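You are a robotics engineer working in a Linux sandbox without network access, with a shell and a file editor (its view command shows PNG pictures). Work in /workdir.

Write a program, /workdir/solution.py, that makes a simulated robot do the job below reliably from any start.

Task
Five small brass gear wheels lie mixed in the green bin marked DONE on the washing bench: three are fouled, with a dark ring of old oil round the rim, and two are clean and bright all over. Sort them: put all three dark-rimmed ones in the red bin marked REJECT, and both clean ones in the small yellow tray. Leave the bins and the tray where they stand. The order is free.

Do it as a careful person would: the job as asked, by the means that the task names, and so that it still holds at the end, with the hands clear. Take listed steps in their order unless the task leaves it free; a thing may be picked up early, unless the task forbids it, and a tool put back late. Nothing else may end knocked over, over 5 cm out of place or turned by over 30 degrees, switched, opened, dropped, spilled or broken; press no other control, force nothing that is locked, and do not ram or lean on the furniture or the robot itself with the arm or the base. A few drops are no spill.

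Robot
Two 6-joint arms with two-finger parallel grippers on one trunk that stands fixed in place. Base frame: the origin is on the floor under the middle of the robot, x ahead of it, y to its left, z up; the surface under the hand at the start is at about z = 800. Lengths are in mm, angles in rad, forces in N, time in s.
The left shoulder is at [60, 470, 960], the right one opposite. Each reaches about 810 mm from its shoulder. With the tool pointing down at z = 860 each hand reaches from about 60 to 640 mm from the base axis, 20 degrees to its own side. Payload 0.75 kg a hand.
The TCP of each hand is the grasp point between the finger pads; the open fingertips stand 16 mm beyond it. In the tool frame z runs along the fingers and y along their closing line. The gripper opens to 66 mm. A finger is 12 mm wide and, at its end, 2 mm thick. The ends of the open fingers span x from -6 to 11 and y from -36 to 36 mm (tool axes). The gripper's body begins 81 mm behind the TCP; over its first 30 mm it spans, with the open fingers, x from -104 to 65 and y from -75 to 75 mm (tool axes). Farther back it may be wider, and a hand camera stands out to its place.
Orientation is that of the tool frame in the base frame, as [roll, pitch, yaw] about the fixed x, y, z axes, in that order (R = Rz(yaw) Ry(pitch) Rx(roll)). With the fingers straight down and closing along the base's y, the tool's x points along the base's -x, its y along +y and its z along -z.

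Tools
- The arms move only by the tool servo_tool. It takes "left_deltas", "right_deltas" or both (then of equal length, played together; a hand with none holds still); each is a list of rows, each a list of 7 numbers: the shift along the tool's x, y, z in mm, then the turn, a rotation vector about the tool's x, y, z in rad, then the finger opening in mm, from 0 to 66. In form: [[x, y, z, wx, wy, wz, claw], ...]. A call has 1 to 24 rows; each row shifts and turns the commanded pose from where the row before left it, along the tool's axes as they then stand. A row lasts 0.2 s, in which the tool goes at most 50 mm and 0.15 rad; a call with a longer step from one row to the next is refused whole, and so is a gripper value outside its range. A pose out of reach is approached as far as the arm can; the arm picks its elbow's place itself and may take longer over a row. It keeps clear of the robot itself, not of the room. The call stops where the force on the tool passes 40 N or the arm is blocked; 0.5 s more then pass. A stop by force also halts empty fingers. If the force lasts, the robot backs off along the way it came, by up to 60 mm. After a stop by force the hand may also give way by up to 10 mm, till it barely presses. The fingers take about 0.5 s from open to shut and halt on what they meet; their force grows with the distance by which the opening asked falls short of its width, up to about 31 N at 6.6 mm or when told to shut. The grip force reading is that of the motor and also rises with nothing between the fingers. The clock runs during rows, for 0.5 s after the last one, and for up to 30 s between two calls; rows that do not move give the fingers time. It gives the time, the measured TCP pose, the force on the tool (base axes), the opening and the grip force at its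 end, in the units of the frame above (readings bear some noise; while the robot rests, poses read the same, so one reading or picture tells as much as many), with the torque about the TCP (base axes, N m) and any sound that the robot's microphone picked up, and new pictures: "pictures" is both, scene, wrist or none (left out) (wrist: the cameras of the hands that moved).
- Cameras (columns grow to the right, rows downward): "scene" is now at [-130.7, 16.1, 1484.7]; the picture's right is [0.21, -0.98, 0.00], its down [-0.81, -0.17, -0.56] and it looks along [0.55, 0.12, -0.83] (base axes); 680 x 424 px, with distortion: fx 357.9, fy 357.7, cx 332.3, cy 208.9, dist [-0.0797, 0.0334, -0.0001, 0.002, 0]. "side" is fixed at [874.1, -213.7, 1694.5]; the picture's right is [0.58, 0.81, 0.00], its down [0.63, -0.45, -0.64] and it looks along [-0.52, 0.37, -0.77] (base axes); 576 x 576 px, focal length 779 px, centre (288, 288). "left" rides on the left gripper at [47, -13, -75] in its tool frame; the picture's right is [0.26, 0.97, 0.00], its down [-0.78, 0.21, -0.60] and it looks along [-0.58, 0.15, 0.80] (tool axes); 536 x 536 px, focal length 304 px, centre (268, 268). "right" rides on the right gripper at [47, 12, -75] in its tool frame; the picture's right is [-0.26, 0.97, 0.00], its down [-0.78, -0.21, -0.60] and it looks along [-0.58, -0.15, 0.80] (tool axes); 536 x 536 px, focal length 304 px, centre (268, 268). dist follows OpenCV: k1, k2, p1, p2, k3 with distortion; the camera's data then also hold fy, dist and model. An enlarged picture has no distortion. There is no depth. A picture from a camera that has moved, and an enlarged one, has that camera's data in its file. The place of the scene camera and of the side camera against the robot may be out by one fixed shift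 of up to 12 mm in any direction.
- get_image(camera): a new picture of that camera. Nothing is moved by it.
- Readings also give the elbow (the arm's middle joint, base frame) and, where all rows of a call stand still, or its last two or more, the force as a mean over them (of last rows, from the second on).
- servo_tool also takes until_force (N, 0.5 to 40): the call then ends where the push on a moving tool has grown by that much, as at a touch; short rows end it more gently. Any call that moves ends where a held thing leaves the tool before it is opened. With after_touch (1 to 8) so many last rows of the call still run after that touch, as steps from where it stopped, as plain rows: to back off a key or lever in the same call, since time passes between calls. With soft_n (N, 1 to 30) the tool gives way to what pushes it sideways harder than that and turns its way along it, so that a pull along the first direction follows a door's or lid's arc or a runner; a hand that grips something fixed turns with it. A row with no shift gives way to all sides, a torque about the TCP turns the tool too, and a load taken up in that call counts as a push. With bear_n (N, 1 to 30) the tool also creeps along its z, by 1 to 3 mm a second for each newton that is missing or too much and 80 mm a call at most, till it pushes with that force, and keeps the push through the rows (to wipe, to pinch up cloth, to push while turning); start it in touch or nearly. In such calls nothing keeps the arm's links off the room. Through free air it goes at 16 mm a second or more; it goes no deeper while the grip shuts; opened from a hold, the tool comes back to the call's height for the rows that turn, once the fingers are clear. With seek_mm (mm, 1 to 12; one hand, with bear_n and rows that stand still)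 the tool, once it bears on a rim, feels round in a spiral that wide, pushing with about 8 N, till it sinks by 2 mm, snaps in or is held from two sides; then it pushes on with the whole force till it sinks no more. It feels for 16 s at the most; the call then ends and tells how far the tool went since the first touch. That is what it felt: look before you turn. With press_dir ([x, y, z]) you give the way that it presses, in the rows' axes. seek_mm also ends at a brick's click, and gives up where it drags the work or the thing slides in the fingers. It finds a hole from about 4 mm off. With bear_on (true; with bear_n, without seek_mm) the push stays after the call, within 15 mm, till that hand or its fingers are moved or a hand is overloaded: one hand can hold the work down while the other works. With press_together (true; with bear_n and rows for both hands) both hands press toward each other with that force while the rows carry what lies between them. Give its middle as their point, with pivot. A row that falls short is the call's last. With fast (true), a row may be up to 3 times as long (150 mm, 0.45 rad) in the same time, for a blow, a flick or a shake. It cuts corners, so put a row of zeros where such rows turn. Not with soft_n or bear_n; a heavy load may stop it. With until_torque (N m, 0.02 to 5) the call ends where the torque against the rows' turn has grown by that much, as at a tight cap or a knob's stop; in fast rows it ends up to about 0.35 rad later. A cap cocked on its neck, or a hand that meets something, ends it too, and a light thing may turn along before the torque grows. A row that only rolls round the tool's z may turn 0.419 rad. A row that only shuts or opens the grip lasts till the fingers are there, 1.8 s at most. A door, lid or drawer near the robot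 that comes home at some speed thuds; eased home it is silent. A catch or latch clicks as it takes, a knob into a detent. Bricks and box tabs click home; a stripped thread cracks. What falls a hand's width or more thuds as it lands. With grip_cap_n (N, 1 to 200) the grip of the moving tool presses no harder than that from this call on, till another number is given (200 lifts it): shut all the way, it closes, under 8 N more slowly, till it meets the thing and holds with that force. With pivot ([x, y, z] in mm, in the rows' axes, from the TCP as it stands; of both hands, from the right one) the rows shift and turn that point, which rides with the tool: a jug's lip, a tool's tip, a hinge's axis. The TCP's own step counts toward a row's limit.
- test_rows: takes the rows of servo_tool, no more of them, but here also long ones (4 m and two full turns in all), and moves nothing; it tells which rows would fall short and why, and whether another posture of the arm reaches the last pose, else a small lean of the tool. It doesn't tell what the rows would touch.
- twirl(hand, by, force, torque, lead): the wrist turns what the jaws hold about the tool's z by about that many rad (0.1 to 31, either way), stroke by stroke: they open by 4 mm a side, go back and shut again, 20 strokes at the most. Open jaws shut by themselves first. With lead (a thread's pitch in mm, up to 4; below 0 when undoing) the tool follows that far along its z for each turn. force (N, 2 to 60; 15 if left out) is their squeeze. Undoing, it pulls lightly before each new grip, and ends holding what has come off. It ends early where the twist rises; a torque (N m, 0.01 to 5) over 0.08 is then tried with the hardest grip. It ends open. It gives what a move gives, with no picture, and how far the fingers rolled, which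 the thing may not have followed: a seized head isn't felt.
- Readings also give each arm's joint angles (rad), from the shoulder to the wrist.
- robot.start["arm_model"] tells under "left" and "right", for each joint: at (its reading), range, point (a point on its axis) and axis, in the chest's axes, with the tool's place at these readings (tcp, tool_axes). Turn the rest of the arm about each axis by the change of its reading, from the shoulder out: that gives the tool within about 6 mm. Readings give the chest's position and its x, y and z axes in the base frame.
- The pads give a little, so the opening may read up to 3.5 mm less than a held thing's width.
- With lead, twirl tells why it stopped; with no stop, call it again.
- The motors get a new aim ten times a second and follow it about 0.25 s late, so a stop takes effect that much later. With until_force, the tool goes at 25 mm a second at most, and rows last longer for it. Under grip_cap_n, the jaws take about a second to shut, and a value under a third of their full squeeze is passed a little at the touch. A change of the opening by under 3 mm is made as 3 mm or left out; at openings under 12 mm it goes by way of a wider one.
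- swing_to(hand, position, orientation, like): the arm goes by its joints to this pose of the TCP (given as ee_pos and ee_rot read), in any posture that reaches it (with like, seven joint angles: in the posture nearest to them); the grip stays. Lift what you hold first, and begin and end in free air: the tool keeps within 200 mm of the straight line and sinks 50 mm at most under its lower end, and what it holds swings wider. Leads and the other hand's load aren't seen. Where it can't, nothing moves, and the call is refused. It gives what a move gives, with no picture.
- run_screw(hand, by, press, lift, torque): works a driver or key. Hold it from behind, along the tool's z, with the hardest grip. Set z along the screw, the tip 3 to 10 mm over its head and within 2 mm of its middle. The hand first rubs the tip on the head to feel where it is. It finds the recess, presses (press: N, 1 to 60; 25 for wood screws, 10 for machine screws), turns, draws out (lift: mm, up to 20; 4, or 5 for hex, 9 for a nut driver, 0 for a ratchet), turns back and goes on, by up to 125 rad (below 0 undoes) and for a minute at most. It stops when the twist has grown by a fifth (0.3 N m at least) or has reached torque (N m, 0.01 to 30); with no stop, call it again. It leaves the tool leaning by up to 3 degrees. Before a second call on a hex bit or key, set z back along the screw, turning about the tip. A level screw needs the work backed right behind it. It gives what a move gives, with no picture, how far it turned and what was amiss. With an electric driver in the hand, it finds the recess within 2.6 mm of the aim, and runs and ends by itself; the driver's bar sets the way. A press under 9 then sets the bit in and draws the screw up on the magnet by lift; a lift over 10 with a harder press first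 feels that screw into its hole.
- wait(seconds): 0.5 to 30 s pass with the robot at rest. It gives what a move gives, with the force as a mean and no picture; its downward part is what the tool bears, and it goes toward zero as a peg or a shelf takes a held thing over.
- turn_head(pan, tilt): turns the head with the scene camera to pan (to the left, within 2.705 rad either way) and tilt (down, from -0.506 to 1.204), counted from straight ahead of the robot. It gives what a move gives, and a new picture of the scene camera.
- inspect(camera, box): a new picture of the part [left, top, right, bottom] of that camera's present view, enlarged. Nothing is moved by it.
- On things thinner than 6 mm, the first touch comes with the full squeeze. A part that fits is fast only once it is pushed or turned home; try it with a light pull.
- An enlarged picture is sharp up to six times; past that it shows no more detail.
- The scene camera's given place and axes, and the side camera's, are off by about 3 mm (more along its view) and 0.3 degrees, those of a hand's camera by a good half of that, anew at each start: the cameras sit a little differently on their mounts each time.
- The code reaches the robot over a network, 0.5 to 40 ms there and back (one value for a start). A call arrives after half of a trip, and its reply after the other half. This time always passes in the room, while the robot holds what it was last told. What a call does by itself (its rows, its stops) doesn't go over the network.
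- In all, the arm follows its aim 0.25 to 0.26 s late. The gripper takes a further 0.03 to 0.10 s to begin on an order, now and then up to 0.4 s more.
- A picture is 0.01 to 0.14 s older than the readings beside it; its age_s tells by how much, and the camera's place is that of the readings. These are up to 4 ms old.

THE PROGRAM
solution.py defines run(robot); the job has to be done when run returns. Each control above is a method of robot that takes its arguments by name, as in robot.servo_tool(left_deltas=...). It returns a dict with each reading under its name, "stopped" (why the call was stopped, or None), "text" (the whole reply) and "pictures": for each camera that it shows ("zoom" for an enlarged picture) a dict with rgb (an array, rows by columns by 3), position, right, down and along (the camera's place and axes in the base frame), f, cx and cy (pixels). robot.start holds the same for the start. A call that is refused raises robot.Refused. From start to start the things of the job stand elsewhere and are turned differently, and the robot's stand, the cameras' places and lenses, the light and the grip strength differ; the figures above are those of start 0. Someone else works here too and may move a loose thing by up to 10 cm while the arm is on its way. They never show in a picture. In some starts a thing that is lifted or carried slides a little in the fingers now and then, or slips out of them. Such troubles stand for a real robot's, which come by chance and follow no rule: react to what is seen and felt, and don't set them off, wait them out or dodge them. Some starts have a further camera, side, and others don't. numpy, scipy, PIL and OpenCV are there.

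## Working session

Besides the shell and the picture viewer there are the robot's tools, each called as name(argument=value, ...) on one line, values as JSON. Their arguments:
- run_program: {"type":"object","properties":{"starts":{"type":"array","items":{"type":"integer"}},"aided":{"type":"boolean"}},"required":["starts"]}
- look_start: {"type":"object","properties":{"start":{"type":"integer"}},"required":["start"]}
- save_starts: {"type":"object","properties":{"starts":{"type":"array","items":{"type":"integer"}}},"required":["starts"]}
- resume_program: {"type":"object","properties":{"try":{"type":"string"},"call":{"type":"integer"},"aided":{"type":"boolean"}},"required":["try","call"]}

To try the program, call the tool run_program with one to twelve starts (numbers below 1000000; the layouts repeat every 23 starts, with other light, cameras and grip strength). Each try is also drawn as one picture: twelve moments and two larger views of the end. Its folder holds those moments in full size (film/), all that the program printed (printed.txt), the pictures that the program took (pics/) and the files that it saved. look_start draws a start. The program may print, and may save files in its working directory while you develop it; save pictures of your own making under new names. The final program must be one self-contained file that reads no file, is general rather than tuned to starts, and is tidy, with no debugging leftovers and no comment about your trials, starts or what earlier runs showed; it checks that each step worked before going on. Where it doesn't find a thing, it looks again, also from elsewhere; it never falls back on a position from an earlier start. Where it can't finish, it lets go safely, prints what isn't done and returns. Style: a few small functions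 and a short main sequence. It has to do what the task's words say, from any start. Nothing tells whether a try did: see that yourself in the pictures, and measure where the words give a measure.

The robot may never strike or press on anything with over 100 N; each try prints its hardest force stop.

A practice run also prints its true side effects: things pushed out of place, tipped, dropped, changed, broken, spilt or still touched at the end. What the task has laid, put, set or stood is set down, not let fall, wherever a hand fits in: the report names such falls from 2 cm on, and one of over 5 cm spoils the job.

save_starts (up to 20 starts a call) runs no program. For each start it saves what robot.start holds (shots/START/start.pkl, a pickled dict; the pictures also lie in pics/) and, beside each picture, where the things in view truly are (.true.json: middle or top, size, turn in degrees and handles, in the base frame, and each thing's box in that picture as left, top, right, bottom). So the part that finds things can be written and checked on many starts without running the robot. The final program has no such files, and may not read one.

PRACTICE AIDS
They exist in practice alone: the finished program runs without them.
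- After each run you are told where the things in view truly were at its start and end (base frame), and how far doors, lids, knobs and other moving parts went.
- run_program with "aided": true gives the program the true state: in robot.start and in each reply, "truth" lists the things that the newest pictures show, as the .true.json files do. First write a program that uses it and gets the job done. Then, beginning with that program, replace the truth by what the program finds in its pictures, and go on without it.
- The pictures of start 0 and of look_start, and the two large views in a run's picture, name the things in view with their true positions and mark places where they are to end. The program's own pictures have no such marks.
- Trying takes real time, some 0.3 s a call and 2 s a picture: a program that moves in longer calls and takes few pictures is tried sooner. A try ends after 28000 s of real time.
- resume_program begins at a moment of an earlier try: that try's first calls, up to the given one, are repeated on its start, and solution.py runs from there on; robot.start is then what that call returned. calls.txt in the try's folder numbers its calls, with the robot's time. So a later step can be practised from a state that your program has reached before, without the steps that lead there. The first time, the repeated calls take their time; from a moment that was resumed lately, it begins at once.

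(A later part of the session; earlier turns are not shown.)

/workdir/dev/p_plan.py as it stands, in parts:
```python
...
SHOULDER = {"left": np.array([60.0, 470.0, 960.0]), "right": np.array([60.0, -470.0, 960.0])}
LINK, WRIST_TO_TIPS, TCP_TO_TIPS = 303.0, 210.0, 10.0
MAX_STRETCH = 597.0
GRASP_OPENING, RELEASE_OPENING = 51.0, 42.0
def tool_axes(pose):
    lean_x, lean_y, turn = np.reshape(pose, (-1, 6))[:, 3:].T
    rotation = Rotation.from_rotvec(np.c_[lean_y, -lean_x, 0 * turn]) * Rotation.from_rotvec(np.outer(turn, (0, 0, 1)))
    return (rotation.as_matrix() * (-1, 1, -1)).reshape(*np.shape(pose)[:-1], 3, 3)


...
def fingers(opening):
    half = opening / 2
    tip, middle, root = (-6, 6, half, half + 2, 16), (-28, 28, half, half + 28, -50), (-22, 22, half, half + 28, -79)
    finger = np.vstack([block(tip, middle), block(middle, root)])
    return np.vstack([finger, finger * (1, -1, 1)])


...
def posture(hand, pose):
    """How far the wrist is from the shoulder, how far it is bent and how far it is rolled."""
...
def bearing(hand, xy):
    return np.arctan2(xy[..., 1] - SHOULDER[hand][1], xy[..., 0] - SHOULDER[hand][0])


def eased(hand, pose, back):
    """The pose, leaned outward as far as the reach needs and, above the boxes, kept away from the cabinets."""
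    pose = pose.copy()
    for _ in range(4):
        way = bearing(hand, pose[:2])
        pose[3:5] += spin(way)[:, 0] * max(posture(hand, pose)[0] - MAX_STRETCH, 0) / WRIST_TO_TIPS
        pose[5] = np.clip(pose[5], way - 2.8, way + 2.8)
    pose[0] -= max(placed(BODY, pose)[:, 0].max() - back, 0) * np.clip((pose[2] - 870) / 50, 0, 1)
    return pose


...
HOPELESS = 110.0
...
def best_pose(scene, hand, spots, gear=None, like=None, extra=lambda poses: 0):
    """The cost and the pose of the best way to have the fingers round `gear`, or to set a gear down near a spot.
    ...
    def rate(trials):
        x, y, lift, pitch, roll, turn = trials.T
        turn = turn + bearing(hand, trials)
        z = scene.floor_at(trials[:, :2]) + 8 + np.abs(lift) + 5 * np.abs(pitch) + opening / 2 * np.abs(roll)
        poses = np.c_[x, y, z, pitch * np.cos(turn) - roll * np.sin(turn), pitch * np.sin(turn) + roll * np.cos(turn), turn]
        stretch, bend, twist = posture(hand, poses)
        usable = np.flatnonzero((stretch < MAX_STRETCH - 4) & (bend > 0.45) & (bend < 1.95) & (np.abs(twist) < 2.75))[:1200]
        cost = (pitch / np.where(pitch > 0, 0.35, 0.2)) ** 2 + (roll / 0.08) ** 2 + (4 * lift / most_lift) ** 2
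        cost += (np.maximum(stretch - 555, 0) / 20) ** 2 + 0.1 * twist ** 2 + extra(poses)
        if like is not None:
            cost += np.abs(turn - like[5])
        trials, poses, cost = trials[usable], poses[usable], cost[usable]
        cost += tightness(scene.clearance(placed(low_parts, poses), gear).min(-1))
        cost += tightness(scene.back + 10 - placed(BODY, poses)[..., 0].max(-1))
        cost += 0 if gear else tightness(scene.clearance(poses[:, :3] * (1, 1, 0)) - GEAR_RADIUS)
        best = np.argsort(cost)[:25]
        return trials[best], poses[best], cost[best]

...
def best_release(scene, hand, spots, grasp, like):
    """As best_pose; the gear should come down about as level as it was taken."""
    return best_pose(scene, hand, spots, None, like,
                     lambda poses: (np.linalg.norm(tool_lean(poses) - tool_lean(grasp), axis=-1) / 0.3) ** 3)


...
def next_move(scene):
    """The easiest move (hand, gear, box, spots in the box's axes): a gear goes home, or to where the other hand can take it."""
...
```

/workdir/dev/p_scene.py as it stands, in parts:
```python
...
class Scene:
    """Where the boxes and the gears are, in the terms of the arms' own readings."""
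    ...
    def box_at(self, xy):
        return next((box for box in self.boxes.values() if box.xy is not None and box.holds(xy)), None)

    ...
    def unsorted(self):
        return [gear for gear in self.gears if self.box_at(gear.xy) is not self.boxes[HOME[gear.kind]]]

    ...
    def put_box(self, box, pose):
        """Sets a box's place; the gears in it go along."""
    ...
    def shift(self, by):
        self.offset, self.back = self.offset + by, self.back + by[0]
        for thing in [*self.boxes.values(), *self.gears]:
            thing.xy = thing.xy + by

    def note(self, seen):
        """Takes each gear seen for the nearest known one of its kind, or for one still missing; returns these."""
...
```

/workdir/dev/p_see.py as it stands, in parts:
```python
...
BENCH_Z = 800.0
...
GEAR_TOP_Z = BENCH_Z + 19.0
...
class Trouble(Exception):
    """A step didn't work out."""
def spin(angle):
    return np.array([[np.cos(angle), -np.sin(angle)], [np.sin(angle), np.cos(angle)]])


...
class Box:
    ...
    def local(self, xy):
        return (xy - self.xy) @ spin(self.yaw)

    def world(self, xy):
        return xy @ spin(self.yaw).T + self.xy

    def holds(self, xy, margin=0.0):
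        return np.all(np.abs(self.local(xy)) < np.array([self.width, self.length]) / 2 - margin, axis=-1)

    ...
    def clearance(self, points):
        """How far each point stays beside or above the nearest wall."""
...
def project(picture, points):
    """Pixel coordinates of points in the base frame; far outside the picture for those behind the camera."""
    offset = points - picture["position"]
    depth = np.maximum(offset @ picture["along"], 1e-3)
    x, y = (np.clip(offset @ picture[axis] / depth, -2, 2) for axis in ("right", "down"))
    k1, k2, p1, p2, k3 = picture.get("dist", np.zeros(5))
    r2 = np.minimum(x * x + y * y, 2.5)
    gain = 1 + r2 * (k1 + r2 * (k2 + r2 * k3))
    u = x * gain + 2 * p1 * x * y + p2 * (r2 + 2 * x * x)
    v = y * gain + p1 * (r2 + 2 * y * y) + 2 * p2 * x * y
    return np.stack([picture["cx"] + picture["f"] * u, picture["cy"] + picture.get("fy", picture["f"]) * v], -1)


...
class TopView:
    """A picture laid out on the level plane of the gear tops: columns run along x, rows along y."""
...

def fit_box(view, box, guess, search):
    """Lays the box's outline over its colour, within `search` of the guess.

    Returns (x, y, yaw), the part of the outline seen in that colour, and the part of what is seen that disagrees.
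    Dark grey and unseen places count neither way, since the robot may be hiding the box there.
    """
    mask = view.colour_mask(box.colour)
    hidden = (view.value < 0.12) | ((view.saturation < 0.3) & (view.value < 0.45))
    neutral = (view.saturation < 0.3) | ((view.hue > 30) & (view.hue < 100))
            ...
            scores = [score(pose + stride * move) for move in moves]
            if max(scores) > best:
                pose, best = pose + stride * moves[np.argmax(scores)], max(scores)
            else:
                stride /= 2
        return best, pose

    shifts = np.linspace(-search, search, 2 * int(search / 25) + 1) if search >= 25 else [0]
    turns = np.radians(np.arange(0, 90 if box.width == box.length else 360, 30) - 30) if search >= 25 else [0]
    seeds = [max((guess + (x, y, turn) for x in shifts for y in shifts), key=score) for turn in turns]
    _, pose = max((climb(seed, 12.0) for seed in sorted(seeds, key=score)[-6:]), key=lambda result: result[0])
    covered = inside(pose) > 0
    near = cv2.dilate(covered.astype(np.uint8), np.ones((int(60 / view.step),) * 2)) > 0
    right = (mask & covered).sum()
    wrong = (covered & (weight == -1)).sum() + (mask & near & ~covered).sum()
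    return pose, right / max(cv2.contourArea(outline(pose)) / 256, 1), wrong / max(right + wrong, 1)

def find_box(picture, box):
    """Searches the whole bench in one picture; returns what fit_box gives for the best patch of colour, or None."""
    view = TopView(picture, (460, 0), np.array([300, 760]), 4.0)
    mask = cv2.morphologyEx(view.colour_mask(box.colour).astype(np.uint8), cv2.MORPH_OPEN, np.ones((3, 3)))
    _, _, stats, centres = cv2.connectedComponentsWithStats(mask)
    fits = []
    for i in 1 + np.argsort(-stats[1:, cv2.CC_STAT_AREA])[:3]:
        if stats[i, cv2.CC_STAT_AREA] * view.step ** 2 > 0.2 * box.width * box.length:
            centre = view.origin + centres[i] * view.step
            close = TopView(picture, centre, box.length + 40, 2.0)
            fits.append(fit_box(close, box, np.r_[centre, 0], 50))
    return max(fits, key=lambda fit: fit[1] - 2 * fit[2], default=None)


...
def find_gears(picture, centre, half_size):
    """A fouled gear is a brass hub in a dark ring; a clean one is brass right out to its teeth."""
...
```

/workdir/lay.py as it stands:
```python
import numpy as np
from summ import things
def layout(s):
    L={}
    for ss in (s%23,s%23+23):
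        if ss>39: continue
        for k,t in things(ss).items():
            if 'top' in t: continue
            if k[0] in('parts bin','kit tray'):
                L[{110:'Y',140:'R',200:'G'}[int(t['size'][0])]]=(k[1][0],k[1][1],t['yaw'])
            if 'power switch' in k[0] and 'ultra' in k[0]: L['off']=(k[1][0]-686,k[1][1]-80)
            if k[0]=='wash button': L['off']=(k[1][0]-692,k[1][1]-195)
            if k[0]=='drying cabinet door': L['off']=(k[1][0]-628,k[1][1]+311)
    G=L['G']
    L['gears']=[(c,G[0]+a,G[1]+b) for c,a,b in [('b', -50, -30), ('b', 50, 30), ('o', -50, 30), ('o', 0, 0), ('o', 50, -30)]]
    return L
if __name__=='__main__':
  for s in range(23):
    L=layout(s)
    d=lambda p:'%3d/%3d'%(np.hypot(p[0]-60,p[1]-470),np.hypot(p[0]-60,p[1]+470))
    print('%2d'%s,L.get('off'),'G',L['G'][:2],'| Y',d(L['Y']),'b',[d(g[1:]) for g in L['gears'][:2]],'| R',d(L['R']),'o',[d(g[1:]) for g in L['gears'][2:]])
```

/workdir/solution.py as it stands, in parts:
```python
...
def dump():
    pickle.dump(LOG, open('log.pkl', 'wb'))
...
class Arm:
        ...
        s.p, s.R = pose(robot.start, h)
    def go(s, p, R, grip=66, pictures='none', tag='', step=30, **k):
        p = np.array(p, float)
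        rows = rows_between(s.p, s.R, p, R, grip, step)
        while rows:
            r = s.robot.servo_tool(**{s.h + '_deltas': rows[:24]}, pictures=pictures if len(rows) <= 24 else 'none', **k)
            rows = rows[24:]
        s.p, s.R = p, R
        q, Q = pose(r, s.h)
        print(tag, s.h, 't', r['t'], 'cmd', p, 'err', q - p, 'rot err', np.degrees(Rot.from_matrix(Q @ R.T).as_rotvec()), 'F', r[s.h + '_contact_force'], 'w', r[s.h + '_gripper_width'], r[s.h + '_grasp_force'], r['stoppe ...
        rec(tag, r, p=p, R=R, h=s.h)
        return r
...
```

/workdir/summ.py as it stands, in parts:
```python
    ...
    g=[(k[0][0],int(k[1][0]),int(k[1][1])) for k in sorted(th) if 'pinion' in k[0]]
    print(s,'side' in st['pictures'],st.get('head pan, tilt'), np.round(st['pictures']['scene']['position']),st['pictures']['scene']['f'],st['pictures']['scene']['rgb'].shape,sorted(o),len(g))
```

```bash
cd /workdir; python3 dev/t_plan.py v 22 19 11 | grep -E " y \["; cat > dev/p_act.py <<'E'


# ---------------------------------------------------------------- moving an arm

CARRY_Z, LOOK_Z = BENCH_Z + 158, BENCH_Z + 58
PARK = {"left": np.array([230.0, 600, 1050, 0, 0, 0]), "right": np.array([230.0, -600, 1050, 0, 0, 0])}


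def at(pose, xy=None, z=None):
    return np.r_[pose[:2] if xy is None else xy, pose[2] if z is None else z, pose[3:]]


class Arm:
    """Keeps track of the commanded pose (aim), since the rows count from it, and of the gear in the fingers."""

    def __init__(self, robot, hand, scene):
        self.robot, self.hand, self.scene = robot, hand, scene
        self.reading, self.opening, self.load = robot.start, GRASP_OPENING, None
        self.aim = self.pose()

    def pose(self):
        axes = Rotation.from_euler("xyz", self.reading[f"{self.hand}_ee_rot"]).as_matrix()
        tips = self.reading[f"{self.hand}_ee_pos"] + TCP_TO_TIPS * axes[:, 2]
        lean = axes[:2, 2] / np.sinc(np.arccos(np.clip(-axes[2, 2], -1, 1)) / np.pi)
        upright = tool_axes(np.r_[tips, lean, 0]).T @ axes
        turn, way = np.arctan2(upright[0, 1], upright[0, 0]), bearing(self.hand, tips)
        return np.r_[tips, lean, way + (turn - way + np.pi) % (2 * np.pi) - np.pi]

    def width(self):
        return self.reading[f"{self.hand}_gripper_width"]

    def play(self, steps):
        rows = [[*map(float, step), float(self.opening)] for step in steps]
        for first in range(0, len(rows), 24):
            self.reading = self.robot.servo_tool(**{f"{self.hand}_deltas": rows[first:first + 24]}, pictures="none")
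            slipped = self.load is not None and self.width() < SHUT_OPENING + 2
            if slipped:
                self.load = None
            if self.reading["stopped"]:
                self.aim = self.pose()
            if slipped or self.reading["stopped"]:
                raise Trouble(f"the {self.hand} hand " + ("lost its gear" if slipped else "was stopped"))

    def move(self, goal, stride=30.0):
        """Goes to the goal along a straight line, gently at both ends."""
        count = int(np.ceil(np.max(np.abs(goal - self.aim) / (stride, stride, stride, 0.08, 0.08, 0.12))))
        while True:
            count += 1
            share = np.interp(np.arange(count + 1), (0, 1, count - 1, count), (0, 0.5, count - 1.5, count - 1)) / (count - 1) \
                if count > 2 else np.linspace(0, 1, count + 1)
            path = np.array([self.aim] + [eased(self.hand, self.aim + s * (goal - self.aim), self.scene.back) for s in share[1:]])
            axes = tool_axes(path)
            shifts = np.einsum("nji,nj->ni", axes[:-1], np.diff(path[:, :3] - TCP_TO_TIPS * axes[..., 2], axis=0))
            turns = Rotation.from_matrix(np.swapaxes(axes[:-1], 1, 2) @ axes[1:]).as_rotvec()
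            if np.linalg.norm(shifts, axis=1).max() < 48 and np.linalg.norm(turns, axis=1).max() < 0.145:
                break
        self.aim = path[-1]
        self.play(np.c_[shifts, turns])

    def settle(self, goal, tries=4, within=2.0):
        """Goes to the goal by the readings, since the soft joints come to rest some way off the aim."""
        for _ in range(tries):
            miss = goal[:3] - self.pose()[:3]
            if np.linalg.norm(miss) < within:
                break
            self.move(np.r_[goal[:3] + np.clip(self.aim[:3] + miss - goal[:3], -32, 32), goal[3:]], 15.0)

    def rise(self):
        if self.aim[2] < CARRY_Z - 1:
            self.move(at(self.aim, z=CARRY_Z), 20.0)

    def travel(self, goal):
        self.rise()
        self.move(at(goal, z=max(goal[2], CARRY_Z)))

    def park(self):
        if np.abs(self.aim - PARK[self.hand]).max() > 1:
            self.travel(PARK[self.hand])

    def set_opening(self, opening):
        self.opening = opening
        self.play(np.zeros((3, 6)))

    def picture(self):
        """A picture of the hand camera, with the gear in the fingers blacked out."""
        picture = dict(self.robot.get_image(camera=self.hand)["pictures"][self.hand])
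        if self.load is not None:
            tips = self.pose()[:3]
            radius = picture["f"] * 27 / np.linalg.norm(tips - picture["position"])
            picture["rgb"] = cv2.circle(picture["rgb"].copy(), tuple(map(int, project(picture, tips))), int(radius), (0, 0, 0), -1)
        return picture


SHUT_OPENING = 6.0


# ---------------------------------------------------------------- looking

def zoom_on(robot, picture, centre, half_size):
    """An enlarged picture of a square of the bench, or None where the scene camera doesn't face it."""
    corners = np.array([(*(centre + (x, y)), GEAR_TOP_Z) for x in (-half_size, half_size) for y in (-half_size, half_size)])
    pixels = np.clip(project(picture, corners), 0, np.array(picture["rgb"].shape[1::-1]) - 1)
    if np.ptp(pixels, axis=0).min() < 20:
        return None
    return robot.inspect(camera="scene", box=[int(v) for v in (*pixels.min(0), *pixels.max(0))])["pictures"]["zoom"]


def plausible(scene, gears):
    """The gears that lie over the bench and not in a wall."""
    return [gear for gear in gears if scene.back - 275 < gear.xy[0] < scene.back + 90
            and all(box.xy is None or box.clearance(np.r_[gear.xy, 0]) > 3 for box in scene.boxes.values())]


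def survey(robot, scene, pan=0.0):
    """Finds the boxes, and the gears in and around them, with the scene camera."""
    if "head pan, tilt" in robot.start:
        picture = robot.turn_head(pan=pan, tilt=0.8)["pictures"]["scene"]
    else:
        picture = robot.get_image(camera="scene")["pictures"]["scene"]
    picture = shifted(picture, scene.offset)
    for box in scene.boxes.values():
        fit = find_box(picture, box)
        if fit is not None and fit[1] > 0.5 and fit[2] < 0.15:
            scene.put_box(box, fit[0])
    seen = []
    for box in scene.boxes.values():
        zoom = None if box.xy is None else zoom_on(robot, picture, box.xy, 170)
        for gear in [] if zoom is None else find_gears(shifted(zoom, scene.offset), box.xy, 160):
            if all(np.linalg.norm(gear.xy - other.xy) > 20 for other in seen):
                seen.append(gear)
    scene.note(plausible(scene, seen))


def shifted(picture, offset):
    return {**picture, "position": picture["position"] + np.r_[offset, 0]}


def look_at_gears(scene, arm):
    """Brings the scene in line with the gears that the hand camera sees, and returns those."""
    seen = plausible(scene, find_gears(arm.picture(), arm.pose()[:2], 100))
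    shifts = np.array([new.xy - old.xy for new in seen for old in scene.gears if new.kind == old.kind]).reshape(-1, 2)
    shifts = shifts[np.linalg.norm(shifts, axis=1) < 36]
    if len(shifts):
        agree = np.linalg.norm(shifts[:, None] - shifts, axis=-1) < 10
        scene.shift(shifts[agree[np.argmax(agree.sum(1) - np.linalg.norm(shifts, axis=1) / 40)]].mean(0))
    return scene.note(seen)


def look_at_box(scene, arm, box, search=0):
    """Sets the box's place, and those of the gears in it, by the hand camera; returns these gears."""
    picture = arm.picture()
    pose, seen, wrong = fit_box(TopView(picture, box.xy, box.length + 40 + search, 2.0), box, np.r_[box.xy, box.yaw], search)
    if seen < 0.15 or wrong > 0.2:
        raise Trouble(f"the {box.colour} box isn't where it was")
    scene.put_box(box, pose)
    return scene.note([gear for gear in find_gears(picture, box.xy, box.length / 2) if box.holds(gear.xy, 10)])


def look(scene, arm, box, search=0):
    """The green bin is too like the bench from close by, so the gears alone are the landmarks there."""
    if box is None or box.colour == "green":
        return look_at_gears(scene, arm)
    return look_at_box(scene, arm, box, search)


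# ---------------------------------------------------------------- taking a gear and setting it down

def hover(scene, arm, box, choose):
    """Goes over the pose that choose(like) gives, looks, and chooses anew until the choice stands."""
    cost, pose = choose(arm.aim if arm.load else None)
    for _ in range(4):
        if cost > HOPELESS:
            raise Trouble(f"the {arm.hand} hand has no room to get there")
        arm.travel(pose)
        seen = look(scene, arm, box, 100)
        before, (cost, pose) = pose, choose(pose)
        if cost <= HOPELESS and np.linalg.norm(pose[:2] - before[:2]) < 40:
            if abs(pose[5] - before[5]) > 0.15 or np.linalg.norm(pose[:2] - before[:2]) > 10:
                arm.travel(pose)
            return pose, seen
    raise Trouble("the place keeps changing")


def pick_up(scene, arm, gear):
    """Takes the gear and returns the pose in which it was taken."""
    box = scene.box_at(gear.xy)
    arm.opening = GRASP_OPENING
    pose, seen = hover(scene, arm, box, lambda like: best_pose(scene, arm.hand, [gear.xy], gear, like))
    if gear not in seen:
        scene.gears.remove(gear)
        raise Trouble(f"the {gear.kind} gear isn't where it was")
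    for _ in range(3):
        arm.move(at(pose, gear.xy, LOOK_Z - 4), 20.0)
        if gear not in look(scene, arm, box) or np.linalg.norm(gear.xy - arm.pose()[:2]) > 25:
            raise Trouble(f"the {gear.kind} gear has moved")
        arm.settle(at(pose, gear.xy, arm.pose()[2]), 1, 4.0)
        arm.settle(at(pose, gear.xy))
        scene.note(find_gears(arm.picture(), gear.xy, 15))
        off = (gear.xy - arm.pose()[:2]) @ spin(pose[5])
        print("   off", off.round(1), "z", (arm.pose()[2] - pose[2]).round(1))
        if abs(off[0]) < 4 and abs(off[1]) < 6 and arm.pose()[2] < pose[2] + 4:
            break
    arm.set_opening(SHUT_OPENING)
    if not 28 < arm.width() < 39:
        arm.set_opening(GRASP_OPENING)
        raise Trouble(f"the {arm.hand} hand missed the gear")
    scene.gears.remove(gear)
    arm.load = gear
    return pose


def put_down(scene, arm, box, spots, grasp):
    """Sets the gear down at one of the spots, given in the box's axes, and looks whether it lies there."""
    pose, _ = hover(scene, arm, box, lambda like: best_release(scene, arm.hand, box.world(spots), grasp, like))
    spot = box.local(pose[:2])
    arm.move(at(pose, z=LOOK_Z), 20.0)
    look(scene, arm, box)
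    if np.linalg.norm(box.world(spot) - pose[:2]) > 25:
        raise Trouble(f"the {box.colour} box has moved")
    arm.settle(at(pose, box.world(spot), arm.pose()[2]), 1, 4.0)
    arm.settle(at(pose, box.world(spot)), 3)
    gear, arm.load = arm.load, None
    gear.xy = arm.pose()[:2]
    scene.gears.append(gear)
    arm.set_opening(RELEASE_OPENING)
    arm.rise()
    arm.opening = 66
    arm.play(np.zeros((1, 6)))
    if gear not in look(scene, arm, box):
        print("   not seen after release")


def run(robot):
    scene = Scene()
    arms = {hand: Arm(robot, hand, scene) for hand in SHOULDER}
    stale = True
    for _ in range(16):
        try:
            if stale or not scene.unsorted():
                for arm in arms.values():
                    arm.park()
                survey(robot, scene)
                stale = False
            if not scene.unsorted():
                break
            cost, hand, gear, box, spots = next_move(scene)
            for arm in arms.values():
                if arm.hand != hand:
                    arm.park()
            print(hand, gear.kind, gear.xy.round(), "->", box.colour, round(cost))
            grasp = pick_up(scene, arms[hand], gear)
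            put_down(scene, arms[hand], box, spots, grasp)
        except Trouble as trouble:
            print("TROUBLE", trouble)
            stale = True
            if any(arm.load for arm in arms.values()):
                break
    print([(gear.kind, gear.xy.round()) for gear in scene.gears])
E
cat > dev/hook.py <<'E'


# ---- development hook
import pickle as _pickle, traceback as _tb
np.set_printoptions(precision=1, suppress=True)
_LOG = []
class _Spy:
    def __init__(s, robot): s._r = robot; s.start = robot.start; s.Refused = robot.Refused
    def __getattr__(s, name):
        f = getattr(s._r, name)
        def call(**k):
            r = f(**k)
            e = {n: v for n, v in r.items() if n not in ('text', 'pictures')}
            e['pictures'] = {n: {**{a: b for a, b in p.items() if a != 'rgb'}, 'jpg': cv2.imencode('.png', np.asarray(p['rgb']))[1]} for n, p in r.get('pictures', {}).items()}
            _LOG.append(dict(name=name, args=k, r=e, where=[fr.name for fr in _tb.extract_stack()[:-1]][-5:], state=_state()))
            if r.get('stopped'): print('   STOP call', len(_LOG), r['stopped'][:150])
            return r
        return call
_ARMS = []
_init = Arm.__init__
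def _arm_init(s, *a): _init(s, *a); _ARMS.append(s)
Arm.__init__ = _arm_init
def _state():
    if not _ARMS: return None
    sc = _ARMS[-1].scene
    return dict(aim={a.hand: a.aim.copy() for a in _ARMS[-2:]}, load={a.hand: a.load is not None for a in _ARMS[-2:]}, gears=[(g.kind, g.xy.copy()) for g in sc.gears], boxes={n: (None if b.xy is None else (*b.xy, b.yaw)) for n, b in sc.boxes.items()}, offset=sc.offset.copy(), back=sc.back)
_run = run
def run(robot):
    _LOG.clear()
    try: _run(_Spy(robot))
    finally: _pickle.dump(dict(start_truth=robot.start.get('truth'), log=_LOG), open('log.pkl', 'wb'))
E
cat > build.sh <<'E'
#!/bin/sh
cd /workdir
cat dev/p_see.py dev/p_scene.py dev/p_plan.py dev/p_act.py > solution.py
[ "$1" = final ] || cat dev/hook.py >> solution.py
python3 -c "import ast;ast.parse(open('/workdir/solution.py').read())"
E
python3 - <<'E'
s=open('/workdir/dev/p_see.py').read()
s=s.replace("turns = np.radians(np.arange(0, 90 if box.width == box.length else 360, 30) - 30) if search >= 25 else [0]","turns = np.radians(np.arange(0, 90 if box.width == box.length or not any_turn else 360, 30) - 30) if search >= 25 else [0]")
s=s.replace("def fit_box(view, box, guess, search):","def fit_box(view, box, guess, search, any_turn=False):").replace("np.r_[centre, 0], 50))","np.r_[centre, 0], 50, any_turn=True))")
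open('/workdir/dev/p_see.py','w').write(s)
E
chmod +x build.sh; ./build.sh
```

```text
22 r c [351. -47.] 0 z 8 p  2 r-0 y  66 c18 b144 -> y [-2. 17.] 26 z20 p-25 r 5 y 189 c 4 b  4
22 r c [357. -51.] 0 z 8 p  1 r-0 y  62 c18 b139 -> y [  9. -22.] 56 z23 p-37 r-11 y 176 c 3 b -2
19 r c [ 355. -231.] 0 z12 p -0 r 0 y -65 c18 b 88 -> y [10. -8.] 7 z15 p-11 r-2 y-154 c 9 b  6
19 r c [ 455. -171.] 1 z14 p 17 r-2 y  58 c18 b  7 -> y [-22.  12.] 35 z22 p 37 r 8 y -48 c 5 b  0
11 r c [355.  61.] 4 z14 p-18 r-1 y -89 c15 b 88 -> y [13. -0.] 4 z13 p -5 r-0 y 191 c12 b  7
11 r c [455. 121.] 6 z16 p 37 r-1 y  58 c11 b 23 -> y [-24.  13.] 30 z20 p 37 r-3 y   4 c 7 b -5
```

run_program(starts=[0], aided=true)

```text
start 0: the program ran to its end; ended at 144 s after 100 calls; force stops 1, the hardest at 40 N; side effects: pinion is still touched; picture: runs/007_start0/film.png
truly, at the start (base frame, mm): oily pinion middle [455.0, 131.0, 812.0], turned 90.0 degrees; inspection reject bin top [452.0, 396.0, 804.0], turned 132.0 degrees; oily pinion middle [405.0, 161.0, 812.0], turned 90.0 degrees; oily pinion middle [505.0, 101.0, 812.0], turned 90.0 degrees; brass pinion middle [405.0, 101.0, 812.0], turned 90.0 degrees; first kit tray top [411.0, -170.0, 803.0], turned -11.0 degrees; brass pinion middle [505.0, 161.0, 812.0], turned 90.0 degrees; kit tray middle [411.0, -170.0, 820.0], turned -13.0 degrees; parts bin middle [455.0, 131.0, 845.0], turned -90.0 degrees; parts bin middle [452.0, 396.0, 835.0], turned 132.0 degrees; ultrasonic cleaner power switch middle [686.0, 80.0, 957.0], turned to 0.0 degrees (shut 0.0, open 90.0); wash button middle [692.0, 195.0, 962.0], slid to -0.0 (shut 0.0, open 4.0)
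truly, at the end (base frame, mm): oily pinion middle [456.0, 373.0, 812.0], turned 67.0 degrees; inspection reject bin top [452.0, 396.0, 804.0], turned 132.0 degrees; oily pinion middle [483.0, 421.0, 812.0], turned 124.0 degrees; oily pinion middle [413.0, 362.0, 812.0], turned 8.0 degrees; brass pinion middle [406.0, 93.0, 936.0], turned 90.0 degrees; first kit tray top [411.0, -170.0, 803.0], turned -11.0 degrees; brass pinion middle [505.0, 161.0, 812.0], turned 90.0 degrees; parts bin middle [455.0, 131.0, 845.0], turned -90.0 degrees; ultrasonic cleaner power switch middle [686.0, 80.0, 957.0], turned to 0.0 degrees (shut 0.0, open 90.0); kit tray middle [411.0, -170.0, 820.0], turned -13.0 degrees; washing bench first drawer middle [498.0, 120.0, 676.0], slid to 0.0 (shut 0.0, open 331.0); wash time dial middle [686.0, 140.0, 882.0], turned to 0.0 degrees (shut 0.0, open 60.0); wash button middle [692.0, 195.0, 962.0], slid to -0.0 (shut 0.0, open 4.0); parts bin middle [452.0, 396.0, 835.0], turned 132.0 degrees
truly, parts that move: ultrasonic cleaner power switch turns from 0 (shut) to 90 (open) degrees: 0 at the start, 0 to 0 on the way, 0 at the end; wash button slides from 0 (shut) to 4 (open) mm: -0 at the start, -0 to -0 on the way, -0 at the end; drying heat dial turns from 0 (shut) to 120 (open) degrees: 0 at the start, 0 to 0 on the way, 0 at the end; drying cabinet power switch turns from 0 (shut) to 90 (open) degrees: 0 at the start, 0 to 0 on the way, 0 at the end; wash time dial turns from 0 (shut) to 60 (open) degrees: 0 at the start, 0 to 0 on the way, 0 at the end; washing bench first drawer slides from 0 (shut) to 331 (open) mm: 0 at the start, 0 to 0 on the way, 0 at the end; cleaner lid turns from 0 (shut) to 100 (open) degrees: -0 at the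 start, -0 to -0 on the way, -0 at the end
left fouled [466. 127.] -> red 0
   off [0.7 3.2] z 0.2
left fouled [403. 158.] -> red 1
TROUBLE the fouled gear has moved
left fouled [445. 117.] -> red 1
   off [-0.7  3.2] z 0.4
left fouled [505.  97.] -> red 3
   off [0.2 2.3] z 2.5
right clean [407.  99.] -> yellow 14
   off [-2.4 -0.4] z -2.0
   STOP call 100 stopped in row 2 (right hand): the force on the tool passed its limit at 40 N (the readings are from after the stop); the commanded pose is now the me
TROUBLE the right hand was stopped
[('clean', array([507., 153.])), ('fouled', array([461., 356.])), ('fouled', array([494., 406.])), ('fouled', array([418., 346.]))]
```

```bash
cd /workdir; cat > dev/lg.py <<'E'
import sys,pickle
exec(open('/workdir/dev/p_see.py').read()+open('/workdir/dev/p_scene.py').read()+open('/workdir/dev/p_plan.py').read())
import glob
sys.path.insert(0,'/workdir/dev'); from mont import mont
np.set_printoptions(precision=1,suppress=True,linewidth=200)
def load(run): return pickle.load(open(glob.glob(f'/workdir/runs/{run}*/log.pkl')[0],'rb'))['log']
def pic(e):
    p=dict(next(iter(e['r']['pictures'].values()))); p['rgb']=cv2.imdecode(p['jpg'],1); return p
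def line(i,e):
    w='/'.join(x for x in e['where'] if x not in('call','run','play','move','<module>'))
    if e['name']!='servo_tool': return f"{i+1} {e['name']} {w}"
    h='left' if 'left_deltas' in e['args'] else 'right'; r=e['r']; aim=e['state']['aim'][h]
    R=Rotation.from_euler('xyz',r[h+'_ee_rot']).as_matrix(); tips=r[h+'_ee_pos']+10*R[:,2]; F=np.array(r[h+'_contact_force'])
    return f"{i+1} {h[0]} {w} n{len(e['args'][h+'_deltas'])} aim{aim[:3].round()} {np.degrees(aim[3:]).round()} s{posture(h,aim)[0]:.0f} err{(tips-aim[:3]).round()} F{F.round()} {np.linalg.norm(F):.0f} w{r[h+'_gripper_width']}"+(' STOP' if r['stopped'] else '')
if __name__=='__main__':
    L=load(sys.argv[1]); a,b=int(sys.argv[2]),int(sys.argv[3])
    for i in range(a-1,min(b,len(L))):
        print(line(i,L[i]))
        if L[i]['r'].get('stopped'): print('   ',L[i]['r']['stopped'])
E
python3 dev/lg.py 007 1 26 ; python3 dev/lg.py 007 86 100
```

```text
1 l park/travel n12 aim[ 230.  600. 1050.] [0. 0. 0.] s369 err[-1. -2.  3.] F[-0. -2.  5.] 6 w51.0
2 r park/travel n21 aim[ 230. -600. 1050.] [0. 0. 0.] s369 err[-6.  2. -5.] F[-9.  7. -7.] 13 w51.0
3 turn_head _run_code/survey
4 inspect survey/zoom_on
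5 inspect survey/zoom_on
6 inspect survey/zoom_on
7 l pick_up/hover/travel n17 aim[466. 127. 958.] [6. 0. 1.] s556 err[1. 3. 1.] F[-16.  15.  -5.] 22 w51.0
8 get_image pick_up/hover/look/look_at_gears/picture
9 l pick_up/hover/travel n2 aim[453. 122. 958.] [ 6. -0. -0.] s549 err[  2.   1. -12.] F[ 15. -14.   4.] 20 w51.0
10 l pick_up n7 aim[453. 122. 854.] [ 6. -0. -0.] s519 err[ 2. -0.  7.] F[ 2. -0.  6.] 6 w51.0
11 get_image pick_up/look/look_at_gears/picture
12 l pick_up/settle n2 aim[451. 127. 854.] [ 6. -0. -0.] s514 err[-0. -2. -1.] F[ 6. -6.  3.] 9 w51.0
13 l pick_up/settle n4 aim[454. 129. 813.] [ 6. -0. -0.] s508 err[ 0. -3.  6.] F[ 2. -2.  6.] 7 w51.0
14 l pick_up/settle n2 aim[453. 130. 806.] [ 6. -0. -0.] s506 err[ 1. -3.  6.] F[ 2. -2.  6.] 7 w51.0
15 get_image pick_up/picture
16 l pick_up/set_opening n3 aim[453. 130. 806.] [ 6. -0. -0.] s506 err[ 1. -3.  6.] F[ 7. -8. 10.] 14 w34.2
17 l hover/travel/rise n9 aim[453. 130. 958.] [ 6. -0. -0.] s544 err[ -1.  -0. -20.] F[ 1.  1. -9.] 9 w33.9
18 l put_down/hover/travel n10 aim[446. 390. 958.] [  1.  -1. -23.] s442 err[ -0.  -3. -10.] F[12. -4. -4.] 13 w33.9
19 get_image put_down/hover/look/look_at_box/picture
20 l put_down n6 aim[450. 382. 858.] [  5.  -2. -23.] s396 err[1. 1. 4.] F[2. 0. 5.] 5 w33.9
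21 get_image put_down/look/look_at_box/picture
22 l put_down/settle n2 aim[452. 374. 858.] [  5.  -2. -23.] s399 err[-2.  2.  1.] F[-13.   4.  -1.] 13 w33.9
23 l put_down/settle n5 aim[455. 373. 811.] [  5.  -2. -23.] s392 err[ 2. -1.  7.] F[1. 1. 8.] 8 w33.9
24 l put_down/settle n2 aim[451. 376. 805.] [  5.  -2. -23.] s386 err[ 6. -3. 12.] F[ 9. -2. 17.] 19 w34.1
25 l put_down/settle n2 aim[446. 378. 801.] [  5.  -2. -23.] s381 err[10. -5. 16.] F[10. -3. 21.] 23 w34.1
26 l put_down/set_opening n3 aim[446. 378. 801.] [  5.  -2. -23.] s381 err[11. -5. 16.] F[-2. -1.  0.] 2 w42.1
86 get_image put_down/look/look_at_box/picture
87 l park/travel n21 aim[ 230.  600. 1050.] [0. 0. 0.] s369 err[-1. -1. -8.] F[ 4.  1. -8.] 9 w65.9
88 r pick_up/hover/travel n24 aim[407.  99. 958.] [ 10.  27. -91.] s597 err[ -5. -17.   5.] F[-18. -27.  -7.] 33 w51.0
89 r pick_up/hover/travel n1 aim[407.  99. 958.] [ 10.  27. -91.] s597 err[ 1. -2.  3.] F[-18. -27.  -5.] 33 w51.0
90 get_image pick_up/hover/look/look_at_gears/picture
91 r pick_up n7 aim[408.  92. 854.] [  6.  20. -92.] s597 err[-1.  2.  7.] F[-5. -8.  4.] 10 w51.0
92 get_image pick_up/look/look_at_gears/picture
93 r pick_up/settle n5 aim[410.  93. 809.] [  6.  19. -92.] s594 err[ 0.  2. 11.] F[5. 7. 7.] 11 w51.0
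94 r pick_up/settle n2 aim[409.  93. 806.] [  6.  19. -92.] s592 err[1. 2. 7.] F[4. 9. 4.] 11 w51.0
95 r pick_up/settle n2 aim[408.  93. 809.] [  6.  19. -92.] s593 err[1. 1. 4.] F[ -9. -14.   2.] 17 w51.0
96 r pick_up/settle n2 aim[407.  94. 812.] [  6.  19. -92.] s594 err[ 1. -1.  2.] F[-10. -15.   1.] 18 w51.0
97 get_image pick_up/picture
98 r pick_up/set_opening n3 aim[407.  94. 812.] [  6.  19. -92.] s594 err[ 1. -1.  2.] F[-19. -28.  -0.] 34 w34.6
99 r hover/travel/rise n9 aim[407.  94. 958.] [ 10.  26. -92.] s597 err[  0.  -0. -30.] F[ -2.  -3. -10.] 10 w34.6
100 r put_down/hover/travel n10 aim[ 417. -162.  958.] [  1.   4. -96.] s502 err[-10. 248. -21.] F[-20. -30.  -8.] 37 w34.6 STOP
    stopped in row 2 (right hand): the force on the tool passed its limit at 40 N (the readings are from after the stop); the commanded pose is now the measured one
```

```bash
cd /workdir; python3 - <<'E'
s=open('dev/p_plan.py').read()
s=s.replace('''    pose = pose.copy()
    for _ in range(4):''','''    pose, most = pose.copy(), np.interp(pose[2] - BENCH_Z, (70, 150), (MAX_STRETCH, MAX_STRETCH - 25))
    for _ in range(5):''').replace("max(posture(hand, pose)[0] - MAX_STRETCH, 0)","max(posture(hand, pose)[0] - most, 0)")
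s=s.replace("(np.maximum(stretch - 555, 0) / 20) ** 2","(np.maximum(stretch - 550, 0) / 17) ** 2")
open('dev/p_plan.py','w').write(s)
s=open('dev/p_act.py').read()
a=s.index("    def play(self, steps):"); b=s.index("    def settle(self")
s=s[:a]+'''    def play(self, steps):
        """Plays the steps and tells whether they ran to their end."""
        rows = [[*map(float, step), float(self.opening)] for step in steps]
        for first in range(0, len(rows), 24):
            self.reading = self.robot.servo_tool(**{f"{self.hand}_deltas": rows[first:first + 24]}, pictures="none")
            if self.reading["stopped"]:
                self.aim = self.pose()
            if self.load is not None and self.width() < 10:
                self.load = None
                raise Trouble(f"the gear slipped out of the {self.hand} hand")
            if self.reading["stopped"]:
                return False
        return True

    def path_to(self, goal, stride):
        """The steps, in the tool's axes, along a straight line to the goal, gentle at both ends; and where they end."""
        least = int(np.max(np.abs(goal - self.aim) / (stride, stride, stride, 0.08, 0.08, 0.12))) + 1
        for count in range(least, least + 200):
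            shares = np.cumsum(np.r_[0.5, np.ones(count - 1), 0.5]) / count if count > 1 else [1]
            path = np.array([self.aim] + [eased(self.hand, self.aim + share * (goal - self.aim), self.scene.back) for share in shares])
            axes = tool_axes(path)
            shifts = np.einsum("nji,nj->ni", axes[:-1], np.diff(path[:, :3] - TCP_TO_TIPS * axes[..., 2], axis=0))
            turns = Rotation.from_matrix(np.swapaxes(axes[:-1], 1, 2) @ axes[1:]).as_rotvec()
            if np.linalg.norm(shifts, axis=1).max() < 48 and np.linalg.norm(turns, axis=1).max() < 0.145:
                break
        return np.c_[shifts, turns], path[-1]

    def move(self, goal, stride=36.0):
        """With the arm nearly straight, the joints' friction alone can stop a move; it then goes on more slowly."""
        for slowness in (1, 2, 3):
            steps, self.aim = self.path_to(goal, stride / slowness)
            if self.play(steps):
                return
            if posture(self.hand, self.aim)[0] < 560:
                break
        raise Trouble(f"the {self.hand} hand was stopped")

'''+s[b:]
s=s.replace("arm.settle(at(pose, box.world(spot)), 3)","arm.settle(at(pose, box.world(spot)), 2)")
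s=s.replace('''            put_down(scene, arms[hand], box, spots, grasp)
''','''            for attempt in range(3):
                try:
                    put_down(scene, arms[hand], box, spots, grasp)
                    break
                except Trouble as trouble:
                    if arms[hand].load is None:
                        raise
                    print("TROUBLE holding", trouble)
                    arms[hand].park()
                    survey(robot, scene)
''')
open('dev/p_act.py','w').write(s)
E
./build.sh
```

```text
(no output)
```

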